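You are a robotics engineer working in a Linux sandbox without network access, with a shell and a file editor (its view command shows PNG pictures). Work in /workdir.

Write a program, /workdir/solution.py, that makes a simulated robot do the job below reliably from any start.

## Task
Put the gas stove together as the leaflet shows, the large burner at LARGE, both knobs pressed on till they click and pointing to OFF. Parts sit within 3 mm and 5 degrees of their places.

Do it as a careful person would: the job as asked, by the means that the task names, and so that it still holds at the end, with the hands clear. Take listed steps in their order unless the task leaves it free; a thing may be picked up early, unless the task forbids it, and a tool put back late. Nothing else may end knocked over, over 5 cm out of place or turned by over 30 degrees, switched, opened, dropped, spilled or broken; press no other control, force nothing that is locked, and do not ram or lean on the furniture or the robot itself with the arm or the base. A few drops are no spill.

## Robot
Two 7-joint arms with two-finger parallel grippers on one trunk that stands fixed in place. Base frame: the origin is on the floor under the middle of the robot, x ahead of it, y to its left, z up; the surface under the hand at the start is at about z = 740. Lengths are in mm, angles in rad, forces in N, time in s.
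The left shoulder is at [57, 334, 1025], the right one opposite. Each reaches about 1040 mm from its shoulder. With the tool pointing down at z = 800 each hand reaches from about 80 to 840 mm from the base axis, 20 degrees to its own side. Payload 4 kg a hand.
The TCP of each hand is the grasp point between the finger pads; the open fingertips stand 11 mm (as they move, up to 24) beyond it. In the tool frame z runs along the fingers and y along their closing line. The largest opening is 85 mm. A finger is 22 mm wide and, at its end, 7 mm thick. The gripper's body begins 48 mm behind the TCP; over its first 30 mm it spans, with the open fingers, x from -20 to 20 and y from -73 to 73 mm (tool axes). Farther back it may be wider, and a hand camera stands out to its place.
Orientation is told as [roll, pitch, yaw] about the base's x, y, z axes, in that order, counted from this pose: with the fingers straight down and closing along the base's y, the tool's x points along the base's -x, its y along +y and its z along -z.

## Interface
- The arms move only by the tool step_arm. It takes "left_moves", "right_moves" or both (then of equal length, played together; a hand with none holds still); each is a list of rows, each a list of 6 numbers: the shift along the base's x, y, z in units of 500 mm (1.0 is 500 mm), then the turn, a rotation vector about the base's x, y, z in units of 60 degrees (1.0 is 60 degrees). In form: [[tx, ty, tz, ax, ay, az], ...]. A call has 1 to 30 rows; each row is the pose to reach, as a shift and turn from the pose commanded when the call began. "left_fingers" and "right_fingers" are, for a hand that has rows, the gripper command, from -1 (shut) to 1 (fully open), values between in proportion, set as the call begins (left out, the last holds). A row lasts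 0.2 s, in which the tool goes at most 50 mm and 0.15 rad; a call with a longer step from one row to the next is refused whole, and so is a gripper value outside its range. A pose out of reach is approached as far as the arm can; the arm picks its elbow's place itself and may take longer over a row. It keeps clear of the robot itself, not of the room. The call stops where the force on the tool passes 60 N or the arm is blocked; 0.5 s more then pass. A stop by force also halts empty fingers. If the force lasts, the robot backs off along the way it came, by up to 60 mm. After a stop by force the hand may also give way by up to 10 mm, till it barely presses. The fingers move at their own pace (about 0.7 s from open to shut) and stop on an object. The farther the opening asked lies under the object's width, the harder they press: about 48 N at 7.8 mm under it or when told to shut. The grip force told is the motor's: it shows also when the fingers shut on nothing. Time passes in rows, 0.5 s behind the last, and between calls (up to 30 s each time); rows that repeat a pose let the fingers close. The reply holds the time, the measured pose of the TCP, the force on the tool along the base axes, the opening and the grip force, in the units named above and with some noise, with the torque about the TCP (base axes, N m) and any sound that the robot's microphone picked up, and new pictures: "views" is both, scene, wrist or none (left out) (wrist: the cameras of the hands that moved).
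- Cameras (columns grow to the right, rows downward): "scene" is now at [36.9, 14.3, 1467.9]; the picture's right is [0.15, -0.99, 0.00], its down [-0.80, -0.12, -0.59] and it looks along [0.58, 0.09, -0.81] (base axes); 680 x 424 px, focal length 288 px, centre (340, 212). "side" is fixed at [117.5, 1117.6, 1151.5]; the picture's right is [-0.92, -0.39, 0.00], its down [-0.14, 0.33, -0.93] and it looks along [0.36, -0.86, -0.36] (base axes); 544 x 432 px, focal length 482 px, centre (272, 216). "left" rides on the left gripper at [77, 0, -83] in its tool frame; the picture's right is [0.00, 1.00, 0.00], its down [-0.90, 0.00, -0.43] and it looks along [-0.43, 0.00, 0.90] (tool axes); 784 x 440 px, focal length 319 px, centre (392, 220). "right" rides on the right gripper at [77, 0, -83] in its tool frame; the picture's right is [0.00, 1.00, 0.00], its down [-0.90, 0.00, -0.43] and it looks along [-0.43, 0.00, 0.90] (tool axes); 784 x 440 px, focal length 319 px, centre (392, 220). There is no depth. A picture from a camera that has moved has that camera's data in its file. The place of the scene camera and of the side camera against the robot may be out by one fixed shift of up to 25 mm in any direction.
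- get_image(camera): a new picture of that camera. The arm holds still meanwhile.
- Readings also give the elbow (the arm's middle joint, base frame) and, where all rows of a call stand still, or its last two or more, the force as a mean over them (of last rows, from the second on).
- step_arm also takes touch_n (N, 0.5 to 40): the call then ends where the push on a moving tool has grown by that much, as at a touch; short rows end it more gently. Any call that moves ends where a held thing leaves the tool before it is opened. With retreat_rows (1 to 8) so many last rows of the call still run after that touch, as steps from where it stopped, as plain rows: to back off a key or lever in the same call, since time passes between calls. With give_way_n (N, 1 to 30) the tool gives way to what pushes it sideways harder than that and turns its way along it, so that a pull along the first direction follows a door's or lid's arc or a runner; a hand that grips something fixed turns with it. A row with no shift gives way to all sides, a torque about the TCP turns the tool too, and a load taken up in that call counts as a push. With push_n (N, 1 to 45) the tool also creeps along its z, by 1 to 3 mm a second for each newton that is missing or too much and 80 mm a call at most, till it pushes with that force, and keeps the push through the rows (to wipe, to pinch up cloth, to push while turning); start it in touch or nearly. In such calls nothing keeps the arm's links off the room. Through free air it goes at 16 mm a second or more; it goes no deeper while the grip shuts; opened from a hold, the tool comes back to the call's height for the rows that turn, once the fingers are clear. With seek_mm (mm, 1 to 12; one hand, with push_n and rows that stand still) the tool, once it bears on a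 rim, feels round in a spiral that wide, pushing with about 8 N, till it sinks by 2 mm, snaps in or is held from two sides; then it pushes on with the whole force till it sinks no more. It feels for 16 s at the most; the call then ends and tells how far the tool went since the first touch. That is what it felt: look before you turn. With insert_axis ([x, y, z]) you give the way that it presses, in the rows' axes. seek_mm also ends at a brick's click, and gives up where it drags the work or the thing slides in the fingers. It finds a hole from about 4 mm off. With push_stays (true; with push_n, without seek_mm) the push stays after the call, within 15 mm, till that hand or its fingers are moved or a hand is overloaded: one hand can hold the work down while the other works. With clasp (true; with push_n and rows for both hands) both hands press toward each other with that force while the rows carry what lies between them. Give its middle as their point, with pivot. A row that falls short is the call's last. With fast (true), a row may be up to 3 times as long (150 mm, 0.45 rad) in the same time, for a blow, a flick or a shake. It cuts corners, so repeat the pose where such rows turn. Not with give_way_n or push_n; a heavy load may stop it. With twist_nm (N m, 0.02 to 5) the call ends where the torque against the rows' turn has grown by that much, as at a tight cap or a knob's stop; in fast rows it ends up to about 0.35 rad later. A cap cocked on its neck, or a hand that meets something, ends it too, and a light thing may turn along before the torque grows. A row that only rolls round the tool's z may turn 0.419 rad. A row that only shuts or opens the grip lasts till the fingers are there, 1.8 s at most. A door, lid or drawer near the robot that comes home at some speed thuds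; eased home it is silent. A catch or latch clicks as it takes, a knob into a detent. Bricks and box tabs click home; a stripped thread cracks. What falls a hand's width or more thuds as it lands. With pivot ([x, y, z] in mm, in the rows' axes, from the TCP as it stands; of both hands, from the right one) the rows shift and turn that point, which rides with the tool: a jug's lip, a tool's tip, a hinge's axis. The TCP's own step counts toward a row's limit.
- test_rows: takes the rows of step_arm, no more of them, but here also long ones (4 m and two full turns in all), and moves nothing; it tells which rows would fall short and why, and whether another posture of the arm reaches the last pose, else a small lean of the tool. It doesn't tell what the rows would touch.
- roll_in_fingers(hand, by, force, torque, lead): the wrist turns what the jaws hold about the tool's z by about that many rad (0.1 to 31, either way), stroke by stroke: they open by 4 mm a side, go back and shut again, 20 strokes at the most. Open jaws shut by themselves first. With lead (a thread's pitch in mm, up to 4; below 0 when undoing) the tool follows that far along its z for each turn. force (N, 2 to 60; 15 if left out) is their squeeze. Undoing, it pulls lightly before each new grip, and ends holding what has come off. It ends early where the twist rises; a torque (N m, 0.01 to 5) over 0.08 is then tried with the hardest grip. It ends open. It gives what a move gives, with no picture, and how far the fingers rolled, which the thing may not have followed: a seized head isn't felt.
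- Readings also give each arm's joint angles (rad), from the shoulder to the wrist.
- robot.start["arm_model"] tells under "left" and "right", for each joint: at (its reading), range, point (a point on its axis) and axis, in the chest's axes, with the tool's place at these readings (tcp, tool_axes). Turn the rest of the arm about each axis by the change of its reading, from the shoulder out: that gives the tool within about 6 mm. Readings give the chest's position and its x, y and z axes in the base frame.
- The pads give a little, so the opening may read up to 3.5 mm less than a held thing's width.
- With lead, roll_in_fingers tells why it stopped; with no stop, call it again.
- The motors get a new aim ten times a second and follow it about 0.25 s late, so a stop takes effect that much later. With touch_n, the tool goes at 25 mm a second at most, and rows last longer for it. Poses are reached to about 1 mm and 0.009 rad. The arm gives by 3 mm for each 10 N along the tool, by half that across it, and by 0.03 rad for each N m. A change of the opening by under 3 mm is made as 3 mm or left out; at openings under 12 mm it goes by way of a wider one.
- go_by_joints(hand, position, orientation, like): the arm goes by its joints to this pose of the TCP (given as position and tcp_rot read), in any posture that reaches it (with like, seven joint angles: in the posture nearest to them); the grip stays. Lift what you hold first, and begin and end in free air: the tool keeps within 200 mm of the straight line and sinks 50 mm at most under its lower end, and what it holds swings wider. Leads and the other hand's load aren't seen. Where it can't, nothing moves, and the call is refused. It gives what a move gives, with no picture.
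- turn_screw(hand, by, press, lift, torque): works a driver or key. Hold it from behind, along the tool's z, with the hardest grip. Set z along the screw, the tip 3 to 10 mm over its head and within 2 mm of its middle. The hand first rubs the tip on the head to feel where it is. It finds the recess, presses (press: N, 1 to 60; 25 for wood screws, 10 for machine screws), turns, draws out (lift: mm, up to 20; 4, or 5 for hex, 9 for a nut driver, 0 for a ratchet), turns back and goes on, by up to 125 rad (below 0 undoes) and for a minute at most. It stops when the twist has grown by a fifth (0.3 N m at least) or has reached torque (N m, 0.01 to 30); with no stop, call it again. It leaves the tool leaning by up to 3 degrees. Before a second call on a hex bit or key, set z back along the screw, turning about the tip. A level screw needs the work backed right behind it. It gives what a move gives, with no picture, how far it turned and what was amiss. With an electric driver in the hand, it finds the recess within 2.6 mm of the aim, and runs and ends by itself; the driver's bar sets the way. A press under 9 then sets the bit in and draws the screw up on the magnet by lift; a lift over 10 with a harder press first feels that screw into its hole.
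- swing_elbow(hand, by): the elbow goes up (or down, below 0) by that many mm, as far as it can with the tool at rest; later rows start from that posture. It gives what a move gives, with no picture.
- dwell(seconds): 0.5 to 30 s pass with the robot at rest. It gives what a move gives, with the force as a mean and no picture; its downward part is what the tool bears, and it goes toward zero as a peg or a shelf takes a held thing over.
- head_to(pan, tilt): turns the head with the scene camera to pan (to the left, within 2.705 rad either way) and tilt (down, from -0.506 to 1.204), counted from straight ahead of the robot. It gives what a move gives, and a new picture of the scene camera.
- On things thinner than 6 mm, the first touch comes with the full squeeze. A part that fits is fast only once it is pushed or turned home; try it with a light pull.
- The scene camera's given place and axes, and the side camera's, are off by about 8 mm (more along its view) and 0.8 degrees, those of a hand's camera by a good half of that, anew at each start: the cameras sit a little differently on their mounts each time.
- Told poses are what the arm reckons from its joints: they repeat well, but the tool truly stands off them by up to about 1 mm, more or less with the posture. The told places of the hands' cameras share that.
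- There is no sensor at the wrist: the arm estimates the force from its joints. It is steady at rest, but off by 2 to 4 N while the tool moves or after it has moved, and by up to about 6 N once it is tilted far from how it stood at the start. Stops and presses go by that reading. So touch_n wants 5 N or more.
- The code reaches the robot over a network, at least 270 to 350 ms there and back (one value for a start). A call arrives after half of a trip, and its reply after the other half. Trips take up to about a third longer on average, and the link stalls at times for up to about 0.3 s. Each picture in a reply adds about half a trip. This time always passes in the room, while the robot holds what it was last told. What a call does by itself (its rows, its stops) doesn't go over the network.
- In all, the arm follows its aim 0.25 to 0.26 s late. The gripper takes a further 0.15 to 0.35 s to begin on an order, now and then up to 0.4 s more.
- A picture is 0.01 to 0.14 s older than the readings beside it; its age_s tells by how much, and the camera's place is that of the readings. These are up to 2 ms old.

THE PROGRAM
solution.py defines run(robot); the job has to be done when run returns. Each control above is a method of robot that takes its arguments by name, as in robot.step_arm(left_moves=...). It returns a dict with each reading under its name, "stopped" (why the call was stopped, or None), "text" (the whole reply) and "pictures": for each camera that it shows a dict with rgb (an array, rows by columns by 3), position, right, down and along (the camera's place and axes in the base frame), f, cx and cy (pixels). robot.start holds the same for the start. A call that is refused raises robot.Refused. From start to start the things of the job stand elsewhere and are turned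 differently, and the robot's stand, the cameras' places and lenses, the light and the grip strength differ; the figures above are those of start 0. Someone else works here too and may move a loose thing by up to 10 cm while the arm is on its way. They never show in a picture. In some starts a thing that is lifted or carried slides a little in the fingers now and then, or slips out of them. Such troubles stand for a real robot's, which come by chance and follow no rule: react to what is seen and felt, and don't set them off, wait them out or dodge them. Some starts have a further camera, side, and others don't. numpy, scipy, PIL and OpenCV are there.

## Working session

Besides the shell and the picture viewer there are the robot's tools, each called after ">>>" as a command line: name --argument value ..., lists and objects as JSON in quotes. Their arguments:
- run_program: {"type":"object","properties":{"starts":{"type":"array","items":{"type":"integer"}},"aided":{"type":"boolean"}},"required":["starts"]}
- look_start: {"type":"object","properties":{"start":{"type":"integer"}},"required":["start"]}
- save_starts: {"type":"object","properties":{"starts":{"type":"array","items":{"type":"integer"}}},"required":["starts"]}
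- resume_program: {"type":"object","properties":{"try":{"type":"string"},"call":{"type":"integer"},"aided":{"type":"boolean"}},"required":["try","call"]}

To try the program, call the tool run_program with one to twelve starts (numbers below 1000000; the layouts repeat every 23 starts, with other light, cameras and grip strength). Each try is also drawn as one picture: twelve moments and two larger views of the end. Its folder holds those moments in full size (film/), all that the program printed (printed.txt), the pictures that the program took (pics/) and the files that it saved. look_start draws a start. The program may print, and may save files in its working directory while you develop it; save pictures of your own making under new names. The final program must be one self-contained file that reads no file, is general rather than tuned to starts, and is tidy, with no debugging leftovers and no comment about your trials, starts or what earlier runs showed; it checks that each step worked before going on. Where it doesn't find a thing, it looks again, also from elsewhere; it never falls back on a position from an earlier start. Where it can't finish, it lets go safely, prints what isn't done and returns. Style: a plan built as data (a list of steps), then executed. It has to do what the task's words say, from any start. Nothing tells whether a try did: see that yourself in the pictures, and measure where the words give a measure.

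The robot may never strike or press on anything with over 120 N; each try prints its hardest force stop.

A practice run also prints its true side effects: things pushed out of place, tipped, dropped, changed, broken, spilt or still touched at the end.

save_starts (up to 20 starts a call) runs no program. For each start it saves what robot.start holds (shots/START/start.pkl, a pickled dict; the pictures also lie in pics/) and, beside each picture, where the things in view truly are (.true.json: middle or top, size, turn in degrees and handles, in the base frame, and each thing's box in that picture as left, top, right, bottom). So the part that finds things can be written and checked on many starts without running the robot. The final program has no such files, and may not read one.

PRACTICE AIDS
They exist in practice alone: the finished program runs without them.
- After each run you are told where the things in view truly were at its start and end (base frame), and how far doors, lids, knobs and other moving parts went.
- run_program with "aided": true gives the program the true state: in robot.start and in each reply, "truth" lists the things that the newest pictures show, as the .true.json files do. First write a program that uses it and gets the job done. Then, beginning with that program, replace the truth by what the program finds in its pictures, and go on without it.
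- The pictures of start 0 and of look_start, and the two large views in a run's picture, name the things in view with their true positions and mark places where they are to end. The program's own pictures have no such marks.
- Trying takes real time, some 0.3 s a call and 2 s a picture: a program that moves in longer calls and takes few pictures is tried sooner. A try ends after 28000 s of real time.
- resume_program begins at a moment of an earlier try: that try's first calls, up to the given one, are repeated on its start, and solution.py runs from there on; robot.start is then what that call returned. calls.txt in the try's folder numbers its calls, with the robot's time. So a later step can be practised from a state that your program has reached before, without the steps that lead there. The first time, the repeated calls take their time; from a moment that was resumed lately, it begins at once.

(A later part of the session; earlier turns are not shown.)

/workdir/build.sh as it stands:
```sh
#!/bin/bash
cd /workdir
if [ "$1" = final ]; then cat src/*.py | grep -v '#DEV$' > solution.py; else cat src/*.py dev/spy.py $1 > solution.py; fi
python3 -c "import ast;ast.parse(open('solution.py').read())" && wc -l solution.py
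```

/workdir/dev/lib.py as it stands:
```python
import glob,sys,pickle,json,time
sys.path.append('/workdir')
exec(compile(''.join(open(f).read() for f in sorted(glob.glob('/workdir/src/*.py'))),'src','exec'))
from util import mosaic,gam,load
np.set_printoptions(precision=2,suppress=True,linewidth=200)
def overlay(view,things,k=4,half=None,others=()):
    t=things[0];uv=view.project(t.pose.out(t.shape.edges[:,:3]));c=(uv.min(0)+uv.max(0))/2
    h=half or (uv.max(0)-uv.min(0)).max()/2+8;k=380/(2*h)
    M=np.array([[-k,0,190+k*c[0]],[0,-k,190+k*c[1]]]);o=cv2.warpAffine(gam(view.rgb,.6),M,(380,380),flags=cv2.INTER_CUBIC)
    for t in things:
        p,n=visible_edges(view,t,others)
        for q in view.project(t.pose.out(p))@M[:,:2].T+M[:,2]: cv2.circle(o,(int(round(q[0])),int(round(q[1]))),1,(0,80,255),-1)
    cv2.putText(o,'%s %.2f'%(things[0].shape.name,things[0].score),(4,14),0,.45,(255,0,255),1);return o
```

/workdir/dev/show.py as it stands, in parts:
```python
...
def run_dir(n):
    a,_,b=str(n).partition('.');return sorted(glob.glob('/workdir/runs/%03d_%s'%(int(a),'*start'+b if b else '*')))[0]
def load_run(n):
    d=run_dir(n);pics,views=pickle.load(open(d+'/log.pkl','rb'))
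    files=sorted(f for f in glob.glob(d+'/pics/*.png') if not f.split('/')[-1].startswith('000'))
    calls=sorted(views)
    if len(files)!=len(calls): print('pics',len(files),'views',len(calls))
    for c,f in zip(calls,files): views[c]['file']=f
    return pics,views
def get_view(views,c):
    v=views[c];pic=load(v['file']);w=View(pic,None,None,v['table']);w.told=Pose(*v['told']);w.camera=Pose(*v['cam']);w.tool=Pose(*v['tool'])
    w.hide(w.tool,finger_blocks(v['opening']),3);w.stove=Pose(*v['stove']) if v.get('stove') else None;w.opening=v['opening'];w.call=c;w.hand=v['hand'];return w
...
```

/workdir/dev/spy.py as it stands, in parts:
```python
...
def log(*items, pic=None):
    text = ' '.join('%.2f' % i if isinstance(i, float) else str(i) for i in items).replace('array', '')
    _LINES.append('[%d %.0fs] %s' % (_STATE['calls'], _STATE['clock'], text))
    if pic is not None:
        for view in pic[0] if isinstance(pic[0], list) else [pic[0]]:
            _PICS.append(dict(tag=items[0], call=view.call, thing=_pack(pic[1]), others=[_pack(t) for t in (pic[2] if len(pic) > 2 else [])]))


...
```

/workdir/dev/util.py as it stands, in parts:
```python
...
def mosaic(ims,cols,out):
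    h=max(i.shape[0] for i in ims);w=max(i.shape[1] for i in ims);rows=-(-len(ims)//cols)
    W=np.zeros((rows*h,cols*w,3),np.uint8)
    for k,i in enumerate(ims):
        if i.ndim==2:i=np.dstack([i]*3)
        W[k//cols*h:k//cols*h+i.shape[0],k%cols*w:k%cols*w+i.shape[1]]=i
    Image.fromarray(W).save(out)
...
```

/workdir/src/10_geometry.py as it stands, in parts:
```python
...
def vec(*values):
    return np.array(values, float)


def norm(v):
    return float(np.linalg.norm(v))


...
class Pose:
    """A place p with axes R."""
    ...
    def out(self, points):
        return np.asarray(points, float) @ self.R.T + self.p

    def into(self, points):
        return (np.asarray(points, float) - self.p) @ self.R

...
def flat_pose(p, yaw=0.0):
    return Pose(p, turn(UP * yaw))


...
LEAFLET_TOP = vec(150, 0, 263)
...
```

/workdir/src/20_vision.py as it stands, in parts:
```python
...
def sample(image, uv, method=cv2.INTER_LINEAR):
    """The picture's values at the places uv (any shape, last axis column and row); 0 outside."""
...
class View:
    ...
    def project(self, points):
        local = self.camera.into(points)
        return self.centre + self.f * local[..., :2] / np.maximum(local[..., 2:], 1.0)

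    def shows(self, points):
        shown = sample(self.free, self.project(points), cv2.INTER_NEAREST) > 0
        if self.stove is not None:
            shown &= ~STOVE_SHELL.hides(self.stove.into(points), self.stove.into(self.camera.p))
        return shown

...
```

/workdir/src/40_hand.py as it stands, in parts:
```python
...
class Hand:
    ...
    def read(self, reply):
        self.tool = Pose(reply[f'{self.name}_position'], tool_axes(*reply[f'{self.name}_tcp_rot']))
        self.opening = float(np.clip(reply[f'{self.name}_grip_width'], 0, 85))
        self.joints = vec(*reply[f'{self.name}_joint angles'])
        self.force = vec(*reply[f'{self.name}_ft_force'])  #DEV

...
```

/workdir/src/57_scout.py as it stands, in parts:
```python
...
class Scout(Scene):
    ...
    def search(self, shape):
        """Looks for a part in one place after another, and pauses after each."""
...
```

>>> run_program --starts '[23,24,25,26,27,28,29,30,31,32,33,34]'

```text
start 23: the program ran to its end; ended at 829 s after 361 calls; force stops 0; side effects: none; picture: runs/023_start23/film.png
truly, at the start (base frame, mm): gas stove middle [509.0, 102.0, 785.0], turned -87.0 degrees; drip tray middle [376.0, 486.0, 747.0], turned -92.0 degrees; large burner cup middle [400.0, 628.0, 757.0], turned -108.0 degrees; large flame ring middle [482.0, -455.0, 747.0], turned -86.0 degrees; centre burner middle [736.0, 430.0, 757.0], turned 128.0 degrees; pan support middle [580.0, 484.0, 773.0], turned -89.0 degrees; large burner lid middle [574.0, 713.0, 745.0], turned 147.0 degrees; knob ring middle [577.0, 609.0, 744.0], turned -96.0 degrees; drip tray middle [418.0, -269.0, 747.0], turned -82.0 degrees; small burner cup middle [366.0, -443.0, 757.0], turned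 -152.0 degrees; small flame ring middle [446.0, 729.0, 747.0], turned 17.0 degrees; centre burner middle [857.0, -116.0, 757.0], turned 90.0 degrees; pan support middle [629.0, -308.0, 773.0], turned -90.0 degrees; small burner lid middle [590.0, -511.0, 745.0], turned 155.0 degrees; knob ring middle [907.0, -290.0, 744.0], turned 50.0 degrees; stove knob middle [812.0, 493.0, 754.0], turned -174.0 degrees
truly, at the end (base frame, mm): gas stove middle [509.0, 102.0, 785.0], turned -87.0 degrees; drip tray middle [519.0, 238.0, 817.0], turned -88.0 degrees; large burner cup middle [519.0, 239.0, 830.0], turned -104.0 degrees; large flame ring middle [519.0, 239.0, 839.0], turned -83.0 degrees; centre burner middle [519.0, 239.0, 849.0], turned 131.0 degrees; pan support middle [518.0, 237.0, 843.0], turned -86.0 degrees; large burner lid middle [520.0, 239.0, 846.0], turned 150.0 degrees; knob ring middle [381.0, 154.0, 814.0], turned -137.0 degrees; drip tray middle [535.0, -31.0, 817.0], turned -76.0 degrees; small burner cup middle [535.0, -32.0, 830.0], turned -148.0 degrees; small flame ring middle [535.0, -32.0, 839.0], turned 21.0 degrees; centre burner middle [535.0, -32.0, 849.0], turned 108.0 degrees; pan support middle [535.0, -30.0, 843.0], turned -87.0 degrees; small burner lid middle [535.0, -32.0, 846.0], turned 159.0 degrees; knob ring middle [388.0, 35.0, 814.0], turned 39.0 degrees; stove knob middle [381.0, 154.0, 832.0], turned -87.0 degrees
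At the centre burner at LARGE: the fingers did not get hold of the centre burner.
At the pan support at LARGE: the pan support is not where it was seen.
The stove is put together.

start 24: the program ran to its end; ended at 819 s after 354 calls; force stops 0; side effects: none; picture: runs/023_start24/film.png
truly, at the start (base frame, mm): gas stove middle [452.0, -117.0, 785.0], turned -90.0 degrees; drip tray middle [361.0, 311.0, 747.0], turned 168.0 degrees; large burner cup middle [549.0, 532.0, 757.0], turned 106.0 degrees; large flame ring middle [407.0, -700.0, 747.0], turned 85.0 degrees; centre burner middle [715.0, 332.0, 757.0], turned 110.0 degrees; pan support middle [561.0, 292.0, 773.0], turned -97.0 degrees; large burner lid middle [565.0, 435.0, 745.0], turned -90.0 degrees; knob ring middle [702.0, 206.0, 744.0], turned 13.0 degrees; drip tray middle [324.0, -517.0, 747.0], turned 90.0 degrees; small burner cup middle [304.0, -723.0, 757.0], turned -75.0 degrees; small flame ring middle [374.0, 459.0, 747.0], turned -85.0 degrees; centre burner middle [689.0, -444.0, 757.0], turned 106.0 degrees; pan support middle [564.0, -488.0, 773.0], turned -91.0 degrees; small burner lid middle [600.0, -630.0, 745.0], turned -166.0 degrees; knob ring middle [513.0, -736.0, 744.0], turned -142.0 degrees; stove knob middle [684.0, 518.0, 754.0], turned 37.0 degrees
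truly, at the end (base frame, mm): gas stove middle [452.0, -117.0, 785.0], turned -90.0 degrees; drip tray middle [471.0, 18.0, 817.0], turned 168.0 degrees; large burner cup middle [470.0, 18.0, 830.0], turned 106.0 degrees; large flame ring middle [470.0, 18.0, 839.0], turned 85.0 degrees; centre burner middle [470.0, 18.0, 849.0], turned 109.0 degrees; pan support middle [471.0, 17.0, 843.0], turned -90.0 degrees; large burner lid middle [471.0, 18.0, 846.0], turned -90.0 degrees; knob ring middle [328.0, -57.0, 814.0], turned 12.0 degrees; drip tray middle [469.0, -252.0, 817.0], turned 93.0 degrees; small burner cup middle [468.0, -252.0, 830.0], turned -76.0 degrees; small flame ring middle [468.0, -253.0, 839.0], turned -55.0 degrees; centre burner middle [468.0, -252.0, 849.0], turned 105.0 degrees; pan support middle [469.0, -251.0, 843.0], turned -91.0 degrees; small burner lid middle [468.0, -252.0, 846.0], turned -167.0 degrees; knob ring middle [326.0, -176.0, 814.0], turned -68.0 degrees; stove knob middle [327.0, -56.0, 832.0], turned -90.0 degrees
The stove is put together.

start 25: the program ran to its end; ended at 816 s after 345 calls; force stops 0; side effects: none; picture: runs/023_start25/film.png
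truly, at the start (base frame, mm): gas stove middle [498.0, 94.0, 785.0], turned -89.0 degrees; drip tray middle [328.0, 486.0, 747.0], turned -88.0 degrees; large burner cup middle [521.0, 626.0, 757.0], turned -23.0 degrees; large flame ring middle [421.0, -428.0, 747.0], turned 53.0 degrees; centre burner middle [781.0, 432.0, 757.0], turned -126.0 degrees; pan support middle [531.0, 467.0, 773.0], turned -88.0 degrees; large burner lid middle [622.0, 620.0, 745.0], turned 0.0 degrees; knob ring middle [428.0, 616.0, 744.0], turned 36.0 degrees; drip tray middle [332.0, -278.0, 747.0], turned -93.0 degrees; small burner cup middle [329.0, -530.0, 757.0], turned -10.0 degrees; small flame ring middle [673.0, 434.0, 747.0], turned -137.0 degrees; centre burner middle [707.0, -223.0, 757.0], turned 30.0 degrees; pan support middle [545.0, -278.0, 773.0], turned -90.0 degrees; small burner lid middle [577.0, -443.0, 745.0], turned 102.0 degrees; knob ring middle [714.0, -304.0, 744.0], turned -112.0 degrees; stove knob middle [740.0, 621.0, 754.0], turned -135.0 degrees
truly, at the end (base frame, mm): gas stove middle [498.0, 94.0, 785.0], turned -89.0 degrees; drip tray middle [512.0, 229.0, 817.0], turned -85.0 degrees; large burner cup middle [512.0, 229.0, 830.0], turned -21.0 degrees; large flame ring middle [512.0, 229.0, 839.0], turned 25.0 degrees; centre burner middle [512.0, 229.0, 849.0], turned -124.0 degrees; pan support middle [513.0, 229.0, 843.0], turned -88.0 degrees; large burner lid middle [512.0, 229.0, 846.0], turned 6.0 degrees; knob ring middle [372.0, 150.0, 814.0], turned -4.0 degrees; drip tray middle [520.0, -40.0, 817.0], turned -88.0 degrees; small burner cup middle [519.0, -41.0, 830.0], turned -9.0 degrees; small flame ring middle [519.0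, -41.0, 839.0], turned -134.0 degrees; centre burner middle [519.0, -40.0, 849.0], turned 32.0 degrees; pan support middle [519.0, -40.0, 843.0], turned -88.0 degrees; small burner lid middle [520.0, -40.0, 846.0], turned 103.0 degrees; knob ring middle [375.0, 31.0, 814.0], turned -96.0 degrees; stove knob middle [371.0, 150.0, 832.0], turned -88.0 degrees
The stove is put together.

start 26: the program ran to its end; ended at 823 s after 345 calls; force stops 0; side effects: none; picture: runs/023_start26/film.png
truly, at the start (base frame, mm): gas stove middle [513.0, -50.0, 785.0], turned -90.0 degrees; drip tray middle [419.0, 325.0, 747.0], turned 94.0 degrees; large burner cup middle [397.0, 553.0, 757.0], turned 5.0 degrees; large flame ring middle [480.0, -658.0, 747.0], turned 126.0 degrees; centre burner middle [717.0, 191.0, 757.0], turned -65.0 degrees; pan support middle [604.0, 312.0, 773.0], turned -91.0 degrees; large burner lid middle [698.0, 588.0, 745.0], turned -94.0 degrees; knob ring middle [698.0, 496.0, 744.0], turned 160.0 degrees; drip tray middle [413.0, -407.0, 747.0], turned -175.0 degrees; small burner cup middle [353.0, -644.0, 757.0], turned -5.0 degrees; small flame ring middle [510.0, 475.0, 747.0], turned 121.0 degrees; centre burner middle [877.0, -425.0, 757.0], turned -143.0 degrees; pan support middle [595.0, -428.0, 773.0], turned -90.0 degrees; small burner lid middle [461.0, -556.0, 745.0], turned -180.0 degrees; knob ring middle [781.0, -422.0, 744.0], turned -52.0 degrees; stove knob middle [843.0, 201.0, 754.0], turned -94.0 degrees
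truly, at the end (base frame, mm): gas stove middle [513.0, -50.0, 785.0], turned -90.0 degrees; drip tray middle [531.0, 85.0, 817.0], turned 96.0 degrees; large burner cup middle [530.0, 85.0, 830.0], turned 5.0 degrees; large flame ring middle [531.0, 85.0, 839.0], turned 126.0 degrees; centre burner middle [530.0, 85.0, 849.0], turned -65.0 degrees; pan support middle [530.0, 85.0, 843.0], turned -90.0 degrees; large burner lid middle [531.0, 85.0, 846.0], turned -94.0 degrees; knob ring middle [387.0, 10.0, 814.0], turned 130.0 degrees; drip tray middle [531.0, -185.0, 817.0], turned -173.0 degrees; small burner cup middle [530.0, -186.0, 830.0], turned -5.0 degrees; small flame ring middle [530.0, -186.0, 839.0], turned 121.0 degrees; centre burner middle [530.0, -186.0, 849.0], turned -85.0 degrees; pan support middle [530.0, -185.0, 843.0], turned -90.0 degrees; small burner lid middle [531.0, -186.0, 846.0], turned -180.0 degrees; knob ring middle [387.0, -110.0, 814.0], turned -53.0 degrees; stove knob middle [387.0, 10.0, 832.0], turned -90.0 degrees
The stove is put together.

start 27: the program ran to its end; ended at 901 s after 380 calls; force stops 0; side effects: none; picture: runs/023_start27/film.png
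truly, at the start (base frame, mm): gas stove middle [508.0, -55.0, 785.0], turned -92.0 degrees; drip tray middle [380.0, 311.0, 747.0], turned -84.0 degrees; large burner cup middle [308.0, 516.0, 757.0], turned -42.0 degrees; large flame ring middle [500.0, -647.0, 747.0], turned -44.0 degrees; centre burner middle [878.0, 186.0, 757.0], turned -147.0 degrees; pan support middle [583.0, 337.0, 773.0], turned -89.0 degrees; large burner lid middle [658.0, 563.0, 745.0], turned 89.0 degrees; knob ring middle [735.0, 254.0, 744.0], turned 148.0 degrees; drip tray middle [395.0, -422.0, 747.0], turned -90.0 degrees; small burner cup middle [357.0, -600.0, 757.0], turned 36.0 degrees; small flame ring middle [414.0, 512.0, 747.0], turned 33.0 degrees; centre burner middle [746.0, -350.0, 757.0], turned 47.0 degrees; pan support middle [591.0, -449.0, 773.0], turned -93.0 degrees; small burner lid middle [838.0, -555.0, 745.0], turned -179.0 degrees; knob ring middle [884.0, -341.0, 744.0], turned 44.0 degrees; stove knob middle [737.0, 392.0, 754.0], turned -111.0 degrees
truly, at the end (base frame, mm): gas stove middle [508.0, -55.0, 785.0], turned -92.0 degrees; drip tray middle [530.0, 79.0, 817.0], turned -87.0 degrees; large burner cup middle [530.0, 80.0, 830.0], turned -44.0 degrees; large flame ring middle [530.0, 80.0, 839.0], turned -46.0 degrees; centre burner middle [530.0, 80.0, 849.0], turned -164.0 degrees; pan support middle [530.0, 78.0, 843.0], turned -92.0 degrees; large burner lid middle [531.0, 80.0, 846.0], turned 88.0 degrees; knob ring middle [385.0, 9.0, 814.0], turned 146.0 degrees; drip tray middle [520.0, -190.0, 817.0], turned -93.0 degrees; small burner cup middle [521.0, -191.0, 830.0], turned 33.0 degrees; small flame ring middle [522.0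, -191.0, 839.0], turned 27.0 degrees; centre burner middle [521.0, -190.0, 849.0], turned 45.0 degrees; pan support middle [520.0, -191.0, 843.0], turned -92.0 degrees; small burner lid middle [521.0, -190.0, 846.0], turned 178.0 degrees; knob ring middle [380.0, -111.0, 814.0], turned -153.0 degrees; stove knob middle [385.0, 9.0, 832.0], turned -92.0 degrees
At the large burner lid at LARGE: the large burner lid slipped out of the fingers.
The stove is put together.

start 28: the program ran to its end; ended at 935 s after 394 calls; force stops 0; side effects: none; picture: runs/023_start28/film.png
truly, at the start (base frame, mm): gas stove middle [494.0, 15.0, 785.0], turned -90.0 degrees; drip tray middle [338.0, 405.0, 747.0], turned -93.0 degrees; large burner cup middle [478.0, 629.0, 757.0], turned -85.0 degrees; large flame ring middle [471.0, -595.0, 747.0], turned 74.0 degrees; centre burner middle [754.0, 362.0, 757.0], turned 50.0 degrees; pan support middle [574.0, 380.0, 773.0], turned -85.0 degrees; large burner lid middle [600.0, 565.0, 745.0], turned 9.0 degrees; knob ring middle [397.0, 576.0, 744.0], turned -169.0 degrees; drip tray middle [342.0, -450.0, 747.0], turned 92.0 degrees; small burner cup middle [328.0, -599.0, 757.0], turned -173.0 degrees; small flame ring middle [261.0, 557.0, 747.0], turned -140.0 degrees; centre burner middle [587.0, -292.0, 757.0], turned -35.0 degrees; pan support middle [526.0, -412.0, 773.0], turned -88.0 degrees; small burner lid middle [772.0, -499.0, 745.0], turned -103.0 degrees; knob ring middle [753.0, -380.0, 744.0], turned 177.0 degrees; stove knob middle [772.0, 507.0, 754.0], turned 154.0 degrees
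truly, at the end (base frame, mm): gas stove middle [494.0, 15.0, 785.0], turned -90.0 degrees; drip tray middle [512.0, 149.0, 817.0], turned -94.0 degrees; large burner cup middle [511.0, 150.0, 830.0], turned -139.0 degrees; large flame ring middle [511.0, 150.0, 839.0], turned 75.0 degrees; centre burner middle [511.0, 150.0, 849.0], turned 49.0 degrees; pan support middle [511.0, 149.0, 843.0], turned -90.0 degrees; large burner lid middle [511.0, 150.0, 846.0], turned 8.0 degrees; knob ring middle [369.0, 75.0, 814.0], turned 147.0 degrees; drip tray middle [512.0, -119.0, 817.0], turned 93.0 degrees; small burner cup middle [512.0, -121.0, 830.0], turned -170.0 degrees; small flame ring middle [512.0, -121.0, 839.0], turned -142.0 degrees; centre burner middle [512.0, -120.0, 849.0], turned -35.0 degrees; pan support middle [512.0, -119.0, 843.0], turned -90.0 degrees; small burner lid middle [511.0, -120.0, 846.0], turned -103.0 degrees; knob ring middle [369.0, -46.0, 814.0], turned -171.0 degrees; stove knob middle [369.0, 74.0, 832.0], turned -90.0 degrees
At the large burner cup at LARGE: the large burner cup slipped out of the fingers.
At the small burner cup at SMALL: the small burner cup is not where it was seen.
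At the small flame ring at SMALL: the small flame ring slipped out of the fingers.
The stove is put together.

start 29: the program ran to its end; ended at 785 s after 346 calls; force stops 0; side effects: none; picture: runs/023_start29/film.png
truly, at the start (base frame, mm): gas stove middle [439.0, -49.0, 785.0], turned -93.0 degrees; drip tray middle [366.0, 325.0, 747.0], turned -90.0 degrees; large burner cup middle [301.0, 496.0, 757.0], turned -137.0 degrees; large flame ring middle [448.0, -619.0, 747.0], turned -153.0 degrees; centre burner middle [733.0, 299.0, 757.0], turned 14.0 degrees; pan support middle [545.0, 328.0, 773.0], turned -90.0 degrees; large burner lid middle [778.0, 455.0, 745.0], turned 75.0 degrees; knob ring middle [468.0, 521.0, 744.0], turned -7.0 degrees; drip tray middle [348.0, -450.0, 747.0], turned 18.0 degrees; small burner cup middle [331.0, -679.0, 757.0], turned -93.0 degrees; small flame ring middle [679.0, 558.0, 747.0], turned -144.0 degrees; centre burner middle [793.0, -281.0, 757.0], turned 24.0 degrees; pan support middle [548.0, -475.0, 773.0], turned -90.0 degrees; small burner lid middle [671.0, -679.0, 745.0], turned -68.0 degrees; knob ring middle [794.0, -412.0, 744.0], turned -65.0 degrees; stove knob middle [593.0, 507.0, 754.0], turned -142.0 degrees
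truly, at the end (base frame, mm): gas stove middle [439.0, -49.0, 785.0], turned -93.0 degrees; drip tray middle [463.0, 85.0, 817.0], turned -90.0 degrees; large burner cup middle [464.0, 86.0, 830.0], turned -140.0 degrees; large flame ring middle [464.0, 86.0, 839.0], turned -155.0 degrees; centre burner middle [464.0, 85.0, 849.0], turned 10.0 degrees; pan support middle [462.0, 84.0, 843.0], turned -93.0 degrees; large burner lid middle [465.0, 86.0, 846.0], turned 72.0 degrees; knob ring middle [316.0, 18.0, 814.0], turned -55.0 degrees; drip tray middle [449.0, -184.0, 817.0], turned 16.0 degrees; small burner cup middle [449.0, -185.0, 830.0], turned -96.0 degrees; small flame ring middle [450.0, -185.0, 839.0], turned -147.0 degrees; centre burner middle [450.0, -185.0, 849.0], turned 51.0 degrees; pan support middle [450.0, -184.0, 843.0], turned -93.0 degrees; small burner lid middle [450.0, -185.0, 846.0], turned -71.0 degrees; knob ring middle [311.0, -102.0, 814.0], turned -69.0 degrees; stove knob middle [316.0, 18.0, 832.0], turned -93.0 degrees
The stove is put together.

start 30: the program ran to its end; ended at 832 s after 363 calls; force stops 0; side effects: none; picture: runs/023_start30/film.png
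truly, at the start (base frame, mm): gas stove middle [449.0, 49.0, 785.0], turned -91.0 degrees; drip tray middle [346.0, 446.0, 747.0], turned -90.0 degrees; large burner cup middle [292.0, 597.0, 757.0], turned -155.0 degrees; large flame ring middle [705.0, -530.0, 747.0], turned 17.0 degrees; centre burner middle [658.0, 416.0, 757.0], turned 169.0 degrees; pan support middle [526.0, 459.0, 773.0], turned -90.0 degrees; large burner lid middle [441.0, 661.0, 745.0], turned 47.0 degrees; knob ring middle [562.0, 615.0, 744.0], turned 101.0 degrees; drip tray middle [314.0, -321.0, 747.0], turned 172.0 degrees; small burner cup middle [363.0, -526.0, 757.0], turned -149.0 degrees; small flame ring middle [737.0, 456.0, 747.0], turned 175.0 degrees; centre burner middle [807.0, -188.0, 757.0], turned 176.0 degrees; pan support middle [515.0, -372.0, 773.0], turned -80.0 degrees; small burner lid middle [521.0, -574.0, 745.0], turned -37.0 degrees; knob ring middle [812.0, -271.0, 744.0], turned 68.0 degrees; stove knob middle [708.0, 545.0, 754.0], turned -171.0 degrees
truly, at the end (base frame, mm): gas stove middle [449.0, 49.0, 785.0], turned -91.0 degrees; drip tray middle [469.0, 184.0, 817.0], turned -88.0 degrees; large burner cup middle [468.0, 184.0, 830.0], turned -157.0 degrees; large flame ring middle [468.0, 185.0, 839.0], turned 16.0 degrees; centre burner middle [468.0, 184.0, 849.0], turned 168.0 degrees; pan support middle [469.0, 184.0, 843.0], turned -91.0 degrees; large burner lid middle [467.0, 184.0, 846.0], turned 50.0 degrees; knob ring middle [325.0, 111.0, 814.0], turned 56.0 degrees; drip tray middle [465.0, -86.0, 817.0], turned 175.0 degrees; small burner cup middle [465.0, -87.0, 830.0], turned -150.0 degrees; small flame ring middle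 [465.0, -87.0, 839.0], turned 174.0 degrees; centre burner middle [465.0, -87.0, 849.0], turned 175.0 degrees; pan support middle [465.0, -86.0, 843.0], turned -91.0 degrees; small burner lid middle [465.0, -86.0, 846.0], turned -15.0 degrees; knob ring middle [323.0, -9.0, 814.0], turned 67.0 degrees; stove knob middle [324.0, 111.0, 832.0], turned -91.0 degrees
At the small burner lid at SMALL: the small burner lid slipped out of the fingers.
The stove is put together.

start 31: the program ran to its end; ended at 984 s after 428 calls; force stops 0; side effects: none; picture: runs/023_start31/film.png
truly, at the start (base frame, mm): gas stove middle [475.0, -57.0, 785.0], turned -88.0 degrees; drip tray middle [441.0, 382.0, 747.0], turned -83.0 degrees; large burner cup middle [437.0, 542.0, 757.0], turned -31.0 degrees; large flame ring middle [605.0, -594.0, 747.0], turned 29.0 degrees; centre burner middle [720.0, 174.0, 757.0], turned 75.0 degrees; pan support middle [637.0, 355.0, 773.0], turned -97.0 degrees; large burner lid middle [676.0, 512.0, 745.0], turned -166.0 degrees; knob ring middle [802.0, 326.0, 744.0], turned 168.0 degrees; drip tray middle [371.0, -503.0, 747.0], turned -78.0 degrees; small burner cup middle [448.0, -654.0, 757.0], turned -67.0 degrees; small flame ring middle [538.0, 554.0, 747.0], turned -120.0 degrees; centre burner middle [706.0, -321.0, 757.0], turned 82.0 degrees; pan support middle [567.0, -428.0, 773.0], turned -93.0 degrees; small burner lid middle [841.0, -586.0, 745.0], turned 42.0 degrees; knob ring middle [749.0, -394.0, 744.0], turned 79.0 degrees; stove knob middle [815.0, 434.0, 754.0], turned 102.0 degrees
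truly, at the end (base frame, mm): gas stove middle [475.0, -57.0, 785.0], turned -88.0 degrees; drip tray middle [488.0, 78.0, 817.0], turned -78.0 degrees; large burner cup middle [489.0, 79.0, 830.0], turned -29.0 degrees; large flame ring middle [488.0, 79.0, 839.0], turned 28.0 degrees; centre burner middle [488.0, 78.0, 849.0], turned 77.0 degrees; pan support middle [488.0, 78.0, 843.0], turned -88.0 degrees; large burner lid middle [488.0, 79.0, 846.0], turned -164.0 degrees; knob ring middle [348.0, 0.0, 814.0], turned 170.0 degrees; drip tray middle [497.0, -191.0, 817.0], turned -93.0 degrees; small burner cup middle [497.0, -191.0, 830.0], turned -65.0 degrees; small flame ring middle [496.0, -191.0, 839.0], turned -118.0 degrees; centre burner middle [496.0, -190.0, 849.0], turned 83.0 degrees; pan support middle [496.0, -191.0, 843.0], turned -88.0 degrees; small burner lid middle [496.0, -190.0, 846.0], turned 45.0 degrees; knob ring middle [352.0, -121.0, 814.0], turned 95.0 degrees; stove knob middle [348.0, -1.0, 832.0], turned -88.0 degrees
At the knob at SMALL: the knob slipped out of the fingers.
The stove is put together.

start 32: the program ran to its end; ended at 887 s after 367 calls; force stops 0; side effects: none; picture: runs/023_start32/film.png
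truly, at the start (base frame, mm): gas stove middle [447.0, -44.0, 785.0], turned -94.0 degrees; drip tray middle [393.0, 338.0, 747.0], turned -83.0 degrees; large burner cup middle [267.0, 480.0, 757.0], turned 83.0 degrees; large flame ring middle [619.0, -677.0, 747.0], turned 158.0 degrees; centre burner middle [664.0, 221.0, 757.0], turned 88.0 degrees; pan support middle [621.0, 344.0, 773.0], turned 83.0 degrees; large burner lid middle [688.0, 515.0, 745.0], turned -105.0 degrees; knob ring middle [517.0, 503.0, 744.0], turned 58.0 degrees; drip tray middle [341.0, -428.0, 747.0], turned -73.0 degrees; small burner cup middle [306.0, -579.0, 757.0], turned 104.0 degrees; small flame ring middle [354.0, 474.0, 747.0], turned -92.0 degrees; centre burner middle [611.0, -369.0, 757.0], turned 125.0 degrees; pan support middle [539.0, -486.0, 773.0], turned -90.0 degrees; small burner lid middle [400.0, -676.0, 745.0], turned 111.0 degrees; knob ring middle [728.0, -429.0, 744.0], turned 54.0 degrees; stove knob middle [795.0, 260.0, 754.0], turned 128.0 degrees
truly, at the end (base frame, mm): gas stove middle [447.0, -44.0, 785.0], turned -94.0 degrees; drip tray middle [474.0, 90.0, 817.0], turned -84.0 degrees; large burner cup middle [475.0, 89.0, 830.0], turned 78.0 degrees; large flame ring middle [474.0, 89.0, 839.0], turned 155.0 degrees; centre burner middle [474.0, 89.0, 849.0], turned 84.0 degrees; pan support middle [475.0, 90.0, 843.0], turned 86.0 degrees; large burner lid middle [474.0, 89.0, 846.0], turned -109.0 degrees; knob ring middle [327.0, 24.0, 814.0], turned 25.0 degrees; drip tray middle [456.0, -180.0, 817.0], turned -75.0 degrees; small burner cup middle [456.0, -180.0, 830.0], turned 100.0 degrees; small flame ring middle [456.0,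 -180.0, 839.0], turned -96.0 degrees; centre burner middle [456.0, -180.0, 849.0], turned 121.0 degrees; pan support middle [456.0, -180.0, 843.0], turned -94.0 degrees; small burner lid middle [456.0, -180.0, 846.0], turned 126.0 degrees; knob ring middle [319.0, -96.0, 814.0], turned 80.0 degrees; stove knob middle [326.0, 24.0, 832.0], turned -94.0 degrees
At the small burner lid at SMALL: the fingers did not get hold of the small burner lid.
The stove is put together.

start 33: the program ran to its end; ended at 799 s after 348 calls; force stops 0; side effects: none; picture: runs/023_start33/film.png
truly, at the start (base frame, mm): gas stove middle [505.0, 48.0, 785.0], turned -89.0 degrees; drip tray middle [395.0, 417.0, 747.0], turned -172.0 degrees; large burner cup middle [409.0, 621.0, 757.0], turned 63.0 degrees; large flame ring middle [526.0, -533.0, 747.0], turned -162.0 degrees; centre burner middle [781.0, 348.0, 757.0], turned -35.0 degrees; pan support middle [587.0, 467.0, 773.0], turned -84.0 degrees; large burner lid middle [556.0, 629.0, 745.0], turned 70.0 degrees; knob ring middle [865.0, 312.0, 744.0], turned -144.0 degrees; drip tray middle [364.0, -346.0, 747.0], turned -89.0 degrees; small burner cup middle [362.0, -479.0, 757.0], turned 82.0 degrees; small flame ring middle [300.0, 561.0, 747.0], turned -1.0 degrees; centre burner middle [703.0, -255.0, 757.0], turned -93.0 degrees; pan support middle [555.0, -338.0, 773.0], turned -78.0 degrees; small burner lid middle [731.0, -346.0, 745.0], turned 24.0 degrees; knob ring middle [776.0, -256.0, 744.0], turned -127.0 degrees; stove knob middle [779.0, 527.0, 754.0], turned -27.0 degrees
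truly, at the end (base frame, mm): gas stove middle [505.0, 48.0, 785.0], turned -89.0 degrees; drip tray middle [521.0, 183.0, 817.0], turned -174.0 degrees; large burner cup middle [520.0, 183.0, 830.0], turned 64.0 degrees; large flame ring middle [520.0, 183.0, 839.0], turned -160.0 degrees; centre burner middle [520.0, 182.0, 849.0], turned -34.0 degrees; pan support middle [521.0, 182.0, 843.0], turned -89.0 degrees; large burner lid middle [520.0, 182.0, 846.0], turned 63.0 degrees; knob ring middle [379.0, 105.0, 814.0], turned 52.0 degrees; drip tray middle [526.0, -87.0, 817.0], turned -86.0 degrees; small burner cup middle [524.0, -87.0, 830.0], turned 83.0 degrees; small flame ring middle [524.0, -88.0, 839.0], turned 1.0 degrees; centre burner middle [525.0, -87.0, 849.0], turned -91.0 degrees; pan support middle [526.0, -87.0, 843.0], turned -89.0 degrees; small burner lid middle [524.0, -87.0, 846.0], turned 26.0 degrees; knob ring middle [381.0, -14.0, 814.0], turned 10.0 degrees; stove knob middle [379.0, 106.0, 832.0], turned -89.0 degrees
The stove is put together.

start 34: the program ran to its end; ended at 932 s after 397 calls; force stops 0; side effects: none; picture: runs/023_start34/film.png
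truly, at the start (base frame, mm): gas stove middle [467.0, 18.0, 785.0], turned -90.0 degrees; drip tray middle [315.0, 413.0, 747.0], turned -92.0 degrees; large burner cup middle [419.0, 606.0, 757.0], turned 32.0 degrees; large flame ring middle [247.0, -539.0, 747.0], turned -102.0 degrees; centre burner middle [859.0, 304.0, 757.0], turned 56.0 degrees; pan support middle [533.0, 408.0, 773.0], turned -95.0 degrees; large burner lid middle [647.0, 571.0, 745.0], turned 104.0 degrees; knob ring middle [700.0, 304.0, 744.0], turned 59.0 degrees; drip tray middle [344.0, -375.0, 747.0], turned -90.0 degrees; small burner cup middle [367.0, -546.0, 757.0], turned 147.0 degrees; small flame ring middle [799.0, 446.0, 747.0], turned 66.0 degrees; centre burner middle [735.0, -335.0, 757.0], turned -14.0 degrees; pan support middle [558.0, -395.0, 773.0], turned -71.0 degrees; small burner lid middle [463.0, -623.0, 745.0], turned -131.0 degrees; knob ring middle [587.0, -569.0, 744.0], turned 159.0 degrees; stove knob middle [728.0, 375.0, 754.0], turned -89.0 degrees
truly, at the end (base frame, mm): gas stove middle [467.0, 18.0, 785.0], turned -90.0 degrees; drip tray middle [484.0, 152.0, 817.0], turned -91.0 degrees; large burner cup middle [483.0, 153.0, 830.0], turned 33.0 degrees; large flame ring middle [484.0, 153.0, 839.0], turned -102.0 degrees; centre burner middle [483.0, 153.0, 849.0], turned 56.0 degrees; pan support middle [485.0, 153.0, 843.0], turned -89.0 degrees; large burner lid middle [484.0, 152.0, 846.0], turned 104.0 degrees; knob ring middle [341.0, 77.0, 814.0], turned 44.0 degrees; drip tray middle [485.0, -117.0, 817.0], turned -92.0 degrees; small burner cup middle [485.0, -117.0, 830.0], turned 147.0 degrees; small flame ring middle [486.0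, -117.0, 839.0], turned 66.0 degrees; centre burner middle [485.0, -116.0, 849.0], turned -9.0 degrees; pan support middle [485.0, -117.0, 843.0], turned -90.0 degrees; small burner lid middle [486.0, -117.0, 846.0], turned -123.0 degrees; knob ring middle [342.0, -42.0, 814.0], turned -155.0 degrees; stove knob middle [341.0, 77.0, 832.0], turned -90.0 degrees
At the drip tray at SMALL: the drip tray slipped out of the fingers.
At the centre burner at SMALL: the centre burner slipped out of the fingers.
The stove is put together.
```

View /workdir/runs/023_start31/film.png

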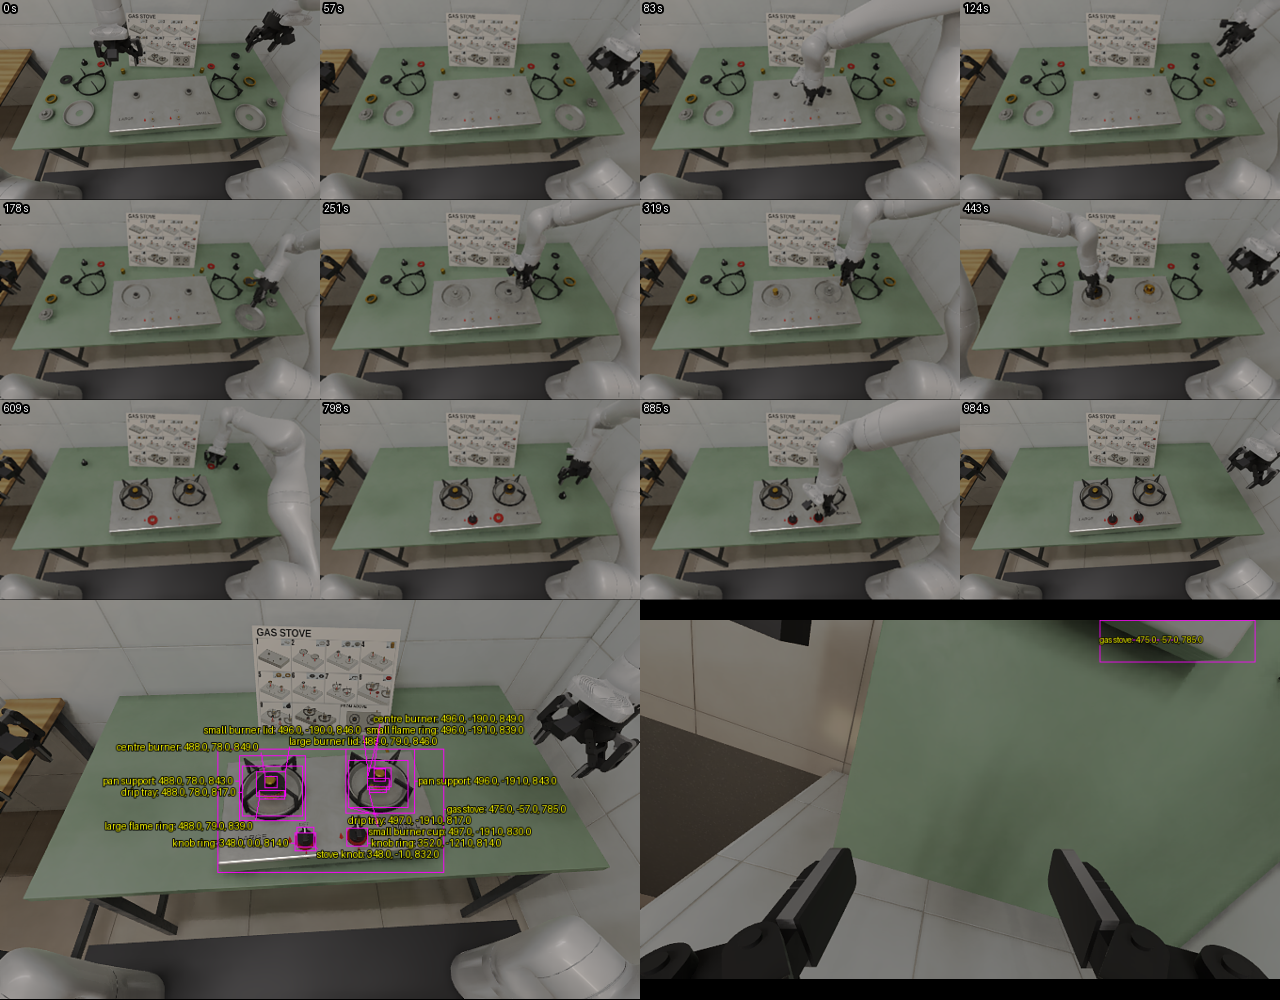

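```bash
cd /workdir && ls runs/023_start31 runs/023_start31/film; for s in $(seq 23 34); do echo -n "$s: "; grep -E "pressed" runs/023_start$s/log.txt | awk '{printf "%s %s | ", $4, $NF}'; grep -E "\] check" runs/023_start$s/log.txt | tail -2 | awk '{printf " twist %s", $NF}'; echo; done; cat dev/raw.py
```

```text
runs/023_start31:
calls.txt
cases.pkl
film
film.png
log.pkl
log.txt
pics
printed.txt
solution.py

runs/023_start31/film:
00_0s.png
01_57s.png
02_83s.png
03_124s.png
04_178s.png
05_251s.png
06_319s.png
07_443s.png
08_609s.png
09_798s.png
10_885s.png
11_984s.png
23: 25.00 True | 25.00 True |  twist 0.31 twist 0.28
24: 25.00 True | 25.00 False | 40.00 True |  twist 0.49 twist 1.25
25: 25.00 False | 40.00 True | 25.00 True |  twist 0.60 twist 0.22
26: 25.00 False | 40.00 True | 25.00 True |  twist 0.21 twist 0.11
27: 25.00 True | 25.00 True |  twist 0.00 twist 0.03
28: 25.00 False | 40.00 True | 25.00 True |  twist 0.03 twist 0.04
29: 25.00 False | 40.00 True | 25.00 True |  twist 0.37 twist 0.20
30: 25.00 True | 25.00 True |  twist 0.24 twist 0.25
31: 25.00 True | 25.00 True |  twist 0.16 twist 0.75
32: 25.00 False | 40.00 True | 25.00 False | 40.00 True |  twist 0.43 twist 0.23
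33: 25.00 True | 25.00 False | 40.00 True |  twist 0.03 twist 0.73
34: 25.00 False | 40.00 True | 25.00 True |  twist 0.27 twist 0.53
from show import *
pics,views=load_run(sys.argv[1]);want=[int(a) for a in sys.argv[2:]]
ims=[]
for c in want:
    k=min(views,key=lambda x:abs(x-c));im=cv2.resize(get_view(views,k).rgb[::-1,::-1].copy(),(520,292));cv2.putText(im,str(k),(4,20),0,.6,(255,255,0),2);ims.append(im)
mosaic(ims,3,'/workdir/pics/m.png')
```

```bash
cd /workdir && cat dev/show.py | head -40; ls runs/023_start31/pics | head -20; grep -n "leaflet" runs/023_start31/log.txt | head
```

```text
import sys; sys.path.insert(0,'/workdir/dev')
from lib import *
BY={s.name:s for s in SHAPES+[POST,SPINDLE]}
def run_dir(n):
    a,_,b=str(n).partition('.');return sorted(glob.glob('/workdir/runs/%03d_%s'%(int(a),'*start'+b if b else '*')))[0]
def load_run(n):
    d=run_dir(n);pics,views=pickle.load(open(d+'/log.pkl','rb'))
    files=sorted(f for f in glob.glob(d+'/pics/*.png') if not f.split('/')[-1].startswith('000'))
    calls=sorted(views)
    if len(files)!=len(calls): print('pics',len(files),'views',len(calls))
    for c,f in zip(calls,files): views[c]['file']=f
    return pics,views
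def get_view(views,c):
    v=views[c];pic=load(v['file']);w=View(pic,None,None,v['table']);w.told=Pose(*v['told']);w.camera=Pose(*v['cam']);w.tool=Pose(*v['tool'])
    w.hide(w.tool,finger_blocks(v['opening']),3);w.stove=Pose(*v['stove']) if v.get('stove') else None;w.opening=v['opening'];w.call=c;w.hand=v['hand'];return w
def unpack(t): return Thing(BY[t[0]],Pose(t[1],t[2]),t[3])
if __name__=='__main__':
    pics,views=load_run(sys.argv[1]);lo,hi=int(sys.argv[2]),int(sys.argv[3]);tags=sys.argv[4].split(',') if len(sys.argv)>4 else None
    ims=[]
    for p in pics:
        if lo<=p['call']<=hi and (not tags or p['tag'] in tags):
            o=overlay(get_view(views,p['call']),[unpack(p['thing'])],others=[unpack(t) for t in p['others']])
            cv2.putText(o,'%d %s'%(p['call'],p['tag']),(4,372),0,.5,(255,255,0),1);ims.append(o)
    mosaic(ims[:12],min(4,len(ims)),'/workdir/pics/m.png');print(len(ims))
000_left.json
000_left.png
000_right.json
000_right.png
000_scene.json
000_scene.png
000_side.json
000_side.png
005_left.json
005_left.png
008_left.json
008_left.png
010_left.json
010_left.png
013_left.json
013_left.png
015_left.json
015_left.png
018_left.json
018_left.png
25:[37 92s] leaflet support 24 [np.int64(8), np.int64(12)]
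26:[37 92s] leaflet [760.21 -68.26 739.74] -5.44
```

```bash
cd /workdir && cat > /tmp/leaf.py <<'E'
import sys; sys.path.insert(0,'/workdir/dev')
from show import *
import re
ims=[]
for s in map(int,sys.argv[2:]):
    n='%s.%d'%(sys.argv[1],s);pics,views=load_run(n)
    m=re.search(r'leaflet \[(.*?)\] (\S+)',open(run_dir(n)+'/log.txt').read());L=flat_pose(vec(*map(float,m[1].split())),np.radians(float(m[2])))
    a,b=np.meshgrid(np.linspace(1,0,420),np.linspace(210,-210,600),indexing='ij')
    P=L.out(a[...,None]*LEAFLET_TOP+b[...,None]*vec(0,1,0));nrm=L.R@np.cross(vec(0,1,0),LEAFLET_TOP/norm(LEAFLET_TOP))
    best=np.zeros(a.shape);out=np.zeros((*a.shape,3),np.uint8)
    for c in views:
        cam=Pose(*views[c]['cam'])
        if norm(cam.p-L.p)>520: continue
        v=get_view(views,c);d=P-cam.p;r=np.linalg.norm(d,axis=-1)
        q=np.maximum(d@nrm,0)/r/np.maximum(cam.into(P)[...,2],60)*v.shows(P)*(cam.into(P)[...,2]>30)
        k=q>best;best[k]=q[k];out[k]=sample(v.rgb,v.project(P))[k]
    ims.append(out)
mosaic(ims,2,'/workdir/pics/m.png')
E
python3 /tmp/leaf.py 23 23 26 27 31
```

```text
(no output)
```

View /workdir/pics/m.png

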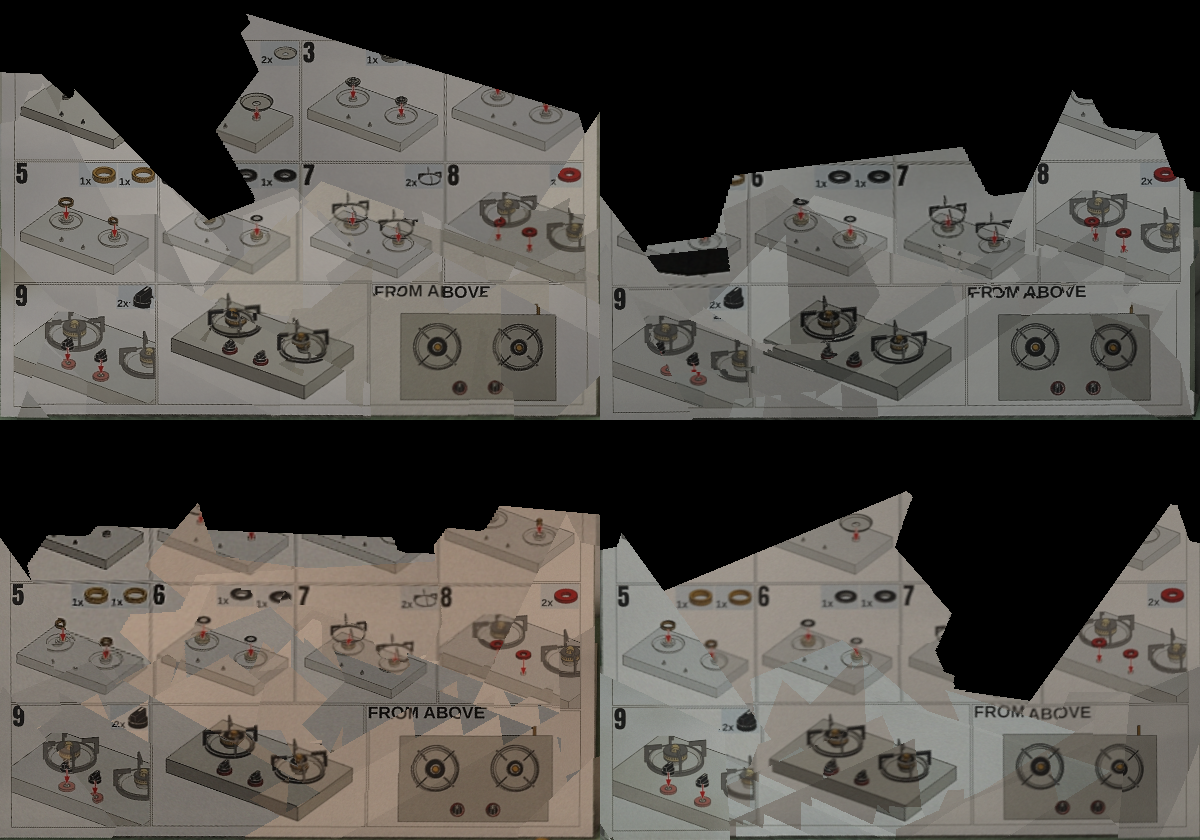

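```bash
cd /workdir && ./build.sh final && python3 - <<'E'
import ast,re,collections,builtins
src=open('solution.py').read();t=ast.parse(src)
words=collections.Counter(re.findall(r'[A-Za-z_]\w*',src))
defs=[]
for n in ast.walk(t):
    if isinstance(n,(ast.FunctionDef,ast.ClassDef)): defs.append(n.name)
    if isinstance(n,ast.Name) and isinstance(n.ctx,ast.Store): defs.append(n.id)
    if isinstance(n,ast.Attribute) and isinstance(n.ctx,ast.Store): defs.append(n.attr)
    if isinstance(n,ast.alias): defs.append(n.asname or n.name)
    if isinstance(n,ast.arg): defs.append(n.arg)
    if isinstance(n,ast.ExceptHandler) and n.name: defs.append(n.name)
loads={n.id for n in ast.walk(t) if isinstance(n,ast.Name) and isinstance(n.ctx,ast.Load)}|{n.attr for n in ast.walk(t) if isinstance(n,ast.Attribute) and isinstance(n.ctx,ast.Load)}
print('never loaded',sorted(set(defs)-loads))
print('undefined',{n.id for n in ast.walk(t) if isinstance(n,ast.Name)}-set(defs)-set(dir(builtins)))
for f in ast.walk(t):
    if isinstance(f,ast.FunctionDef):
        st={n.id for n in ast.walk(f) if isinstance(n,ast.Name) and isinstance(n.ctx,ast.Store)}|{a.arg for a in f.args.args}
        ld={n.id for n in ast.walk(f) if isinstance(n,ast.Name) and isinstance(n.ctx,ast.Load)}
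        if st-ld-{'_','self'}: print(f.name,st-ld)
for i,l in enumerate(src.split('\n'),1):
    if len(l)>120: print(i,len(l),l[:80])
E
grep -n "#" solution.py | grep -v -- "-----" | cut -c1-150 | awk -F'#' '{print "#"$2}' | tr '\n' ' '; grep -n -E "open\(|log|DEV|pickle|start [0-9]|trial" solution.py
```

```text
2318 solution.py
never loaded ['_', '__matmul__', '__post_init__', '__str__', 'run']
undefined set()
1067 124         rise = np.arcsin(wrist[2] / reach) - np.arccos((FOREARM ** 2 + reach ** 
2040 121             return max((fit_edges([view], thing.shifted(shift), spread, frame=fr
# Poses # Shapes of the parts: origin in the middle of the underside, z up # the turn after which the part looks the same; 0 for a round one # the height of a row of slots round its wall, if it has one # The stove's frame: on its top, midway between the burner posts, x to the back (where OFF is). # the body without its feet and rounded edges # place, colour, radius of a disc as large # The leaflet's frame: in the middle of its lower edge, x to the back. # The gripper, in tool axes # Pictures # Fitting a shape to the edges in a picture # change of tone per pixel # pixels by which views from different postures disagree # Finding parts by colour and outline # Finding a part that has fallen, in whatever posture # pixels from its colour # The stove, its labels and the leaflet # Moving a hand # mm for each row # the camera's true pose in its told frame # the stove's pose as this arm reckons it # the table's colour in this camera # the thing in the fingers, with its pose in tool axes # how it was taken # a thing that has slipped out, where it was last held # whether the last call went to its end # whether a click was heard since this was cleared # The plan # the burner that the part belongs to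 # the burner post or the spindle that it goes round # height of the seated part's underside over the stove top # height of the highest thing that it has to pass on its way down # what it has to fit round or into # Grasps # in the part's frame # on the way in # For each round part: where up its wall the pads meet it, how far the fingertips go beyond that, and how # near to its underside they may come. # of a hand that works just over the table # Keeping clear of things # Near a tight start or goal the hand can't be asked to keep the full distance. # What stands where # rough pose; each hand has its own exact one # x of the wall behind the table # label: 1 for the stove's left, -1 for its right # parts that lie about # step: its part, in the stove's frame # where parts have stood # Looking round # places to look at, from the stove's middle # the score of a part that was looked at from all round # shape: where a part that is missing was last # shapes of which a missing part may lie in any posture # The job # from a grasp back to where the hand looks at the part # of a carried part over what it has to pass # at each step # how far a fit may shift and turn a thing # tool poses at which the fingers did not get hold # step: whether its part was heard to click # whether something on the stove may have been disturbed # the mark of a toppled knob may not have shown till now 344:    green = np.log(small[:, 1] ** 2 / (small[:, 0] * small[:, 2])) / 2
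391:        green = cv2.morphologyEx((self.colour('green') * self.free).astype(np.uint8), cv2.MORPH_OPEN, disc(3))
401:            relative = np.log((cv2.GaussianBlur(self.rgb.astype(np.float32), (0, 0), 0.7) + 6) / (table + 6))
405:            dip = light - cv2.morphologyEx(light, cv2.MORPH_CLOSE, disc(11))
409:            neutral = plain & (red + blue > np.clip(0.5 * np.log(table[1] ** 2 / (table[0] * table[2])), 0.12, 0.2))
588:    fine = cv2.morphologyEx(fine, cv2.MORPH_CLOSE, np.ones((3, 3), np.uint8))
630:        _, _, stats, middles = cv2.connectedComponentsWithStats(cv2.morphologyEx(blobs, cv2.MORPH_CLOSE, disc(1)))
964:                seen = word_picture(cv2.morphologyEx(grey, cv2.MORPH_BLACKHAT, disc(8)) + 1e-3)
1004:    green = cv2.morphologyEx(green, cv2.MORPH_OPEN, np.ones((9, 21), np.uint8))
1308:    """Points over the parallelogram with that corner and these two sides."""
```

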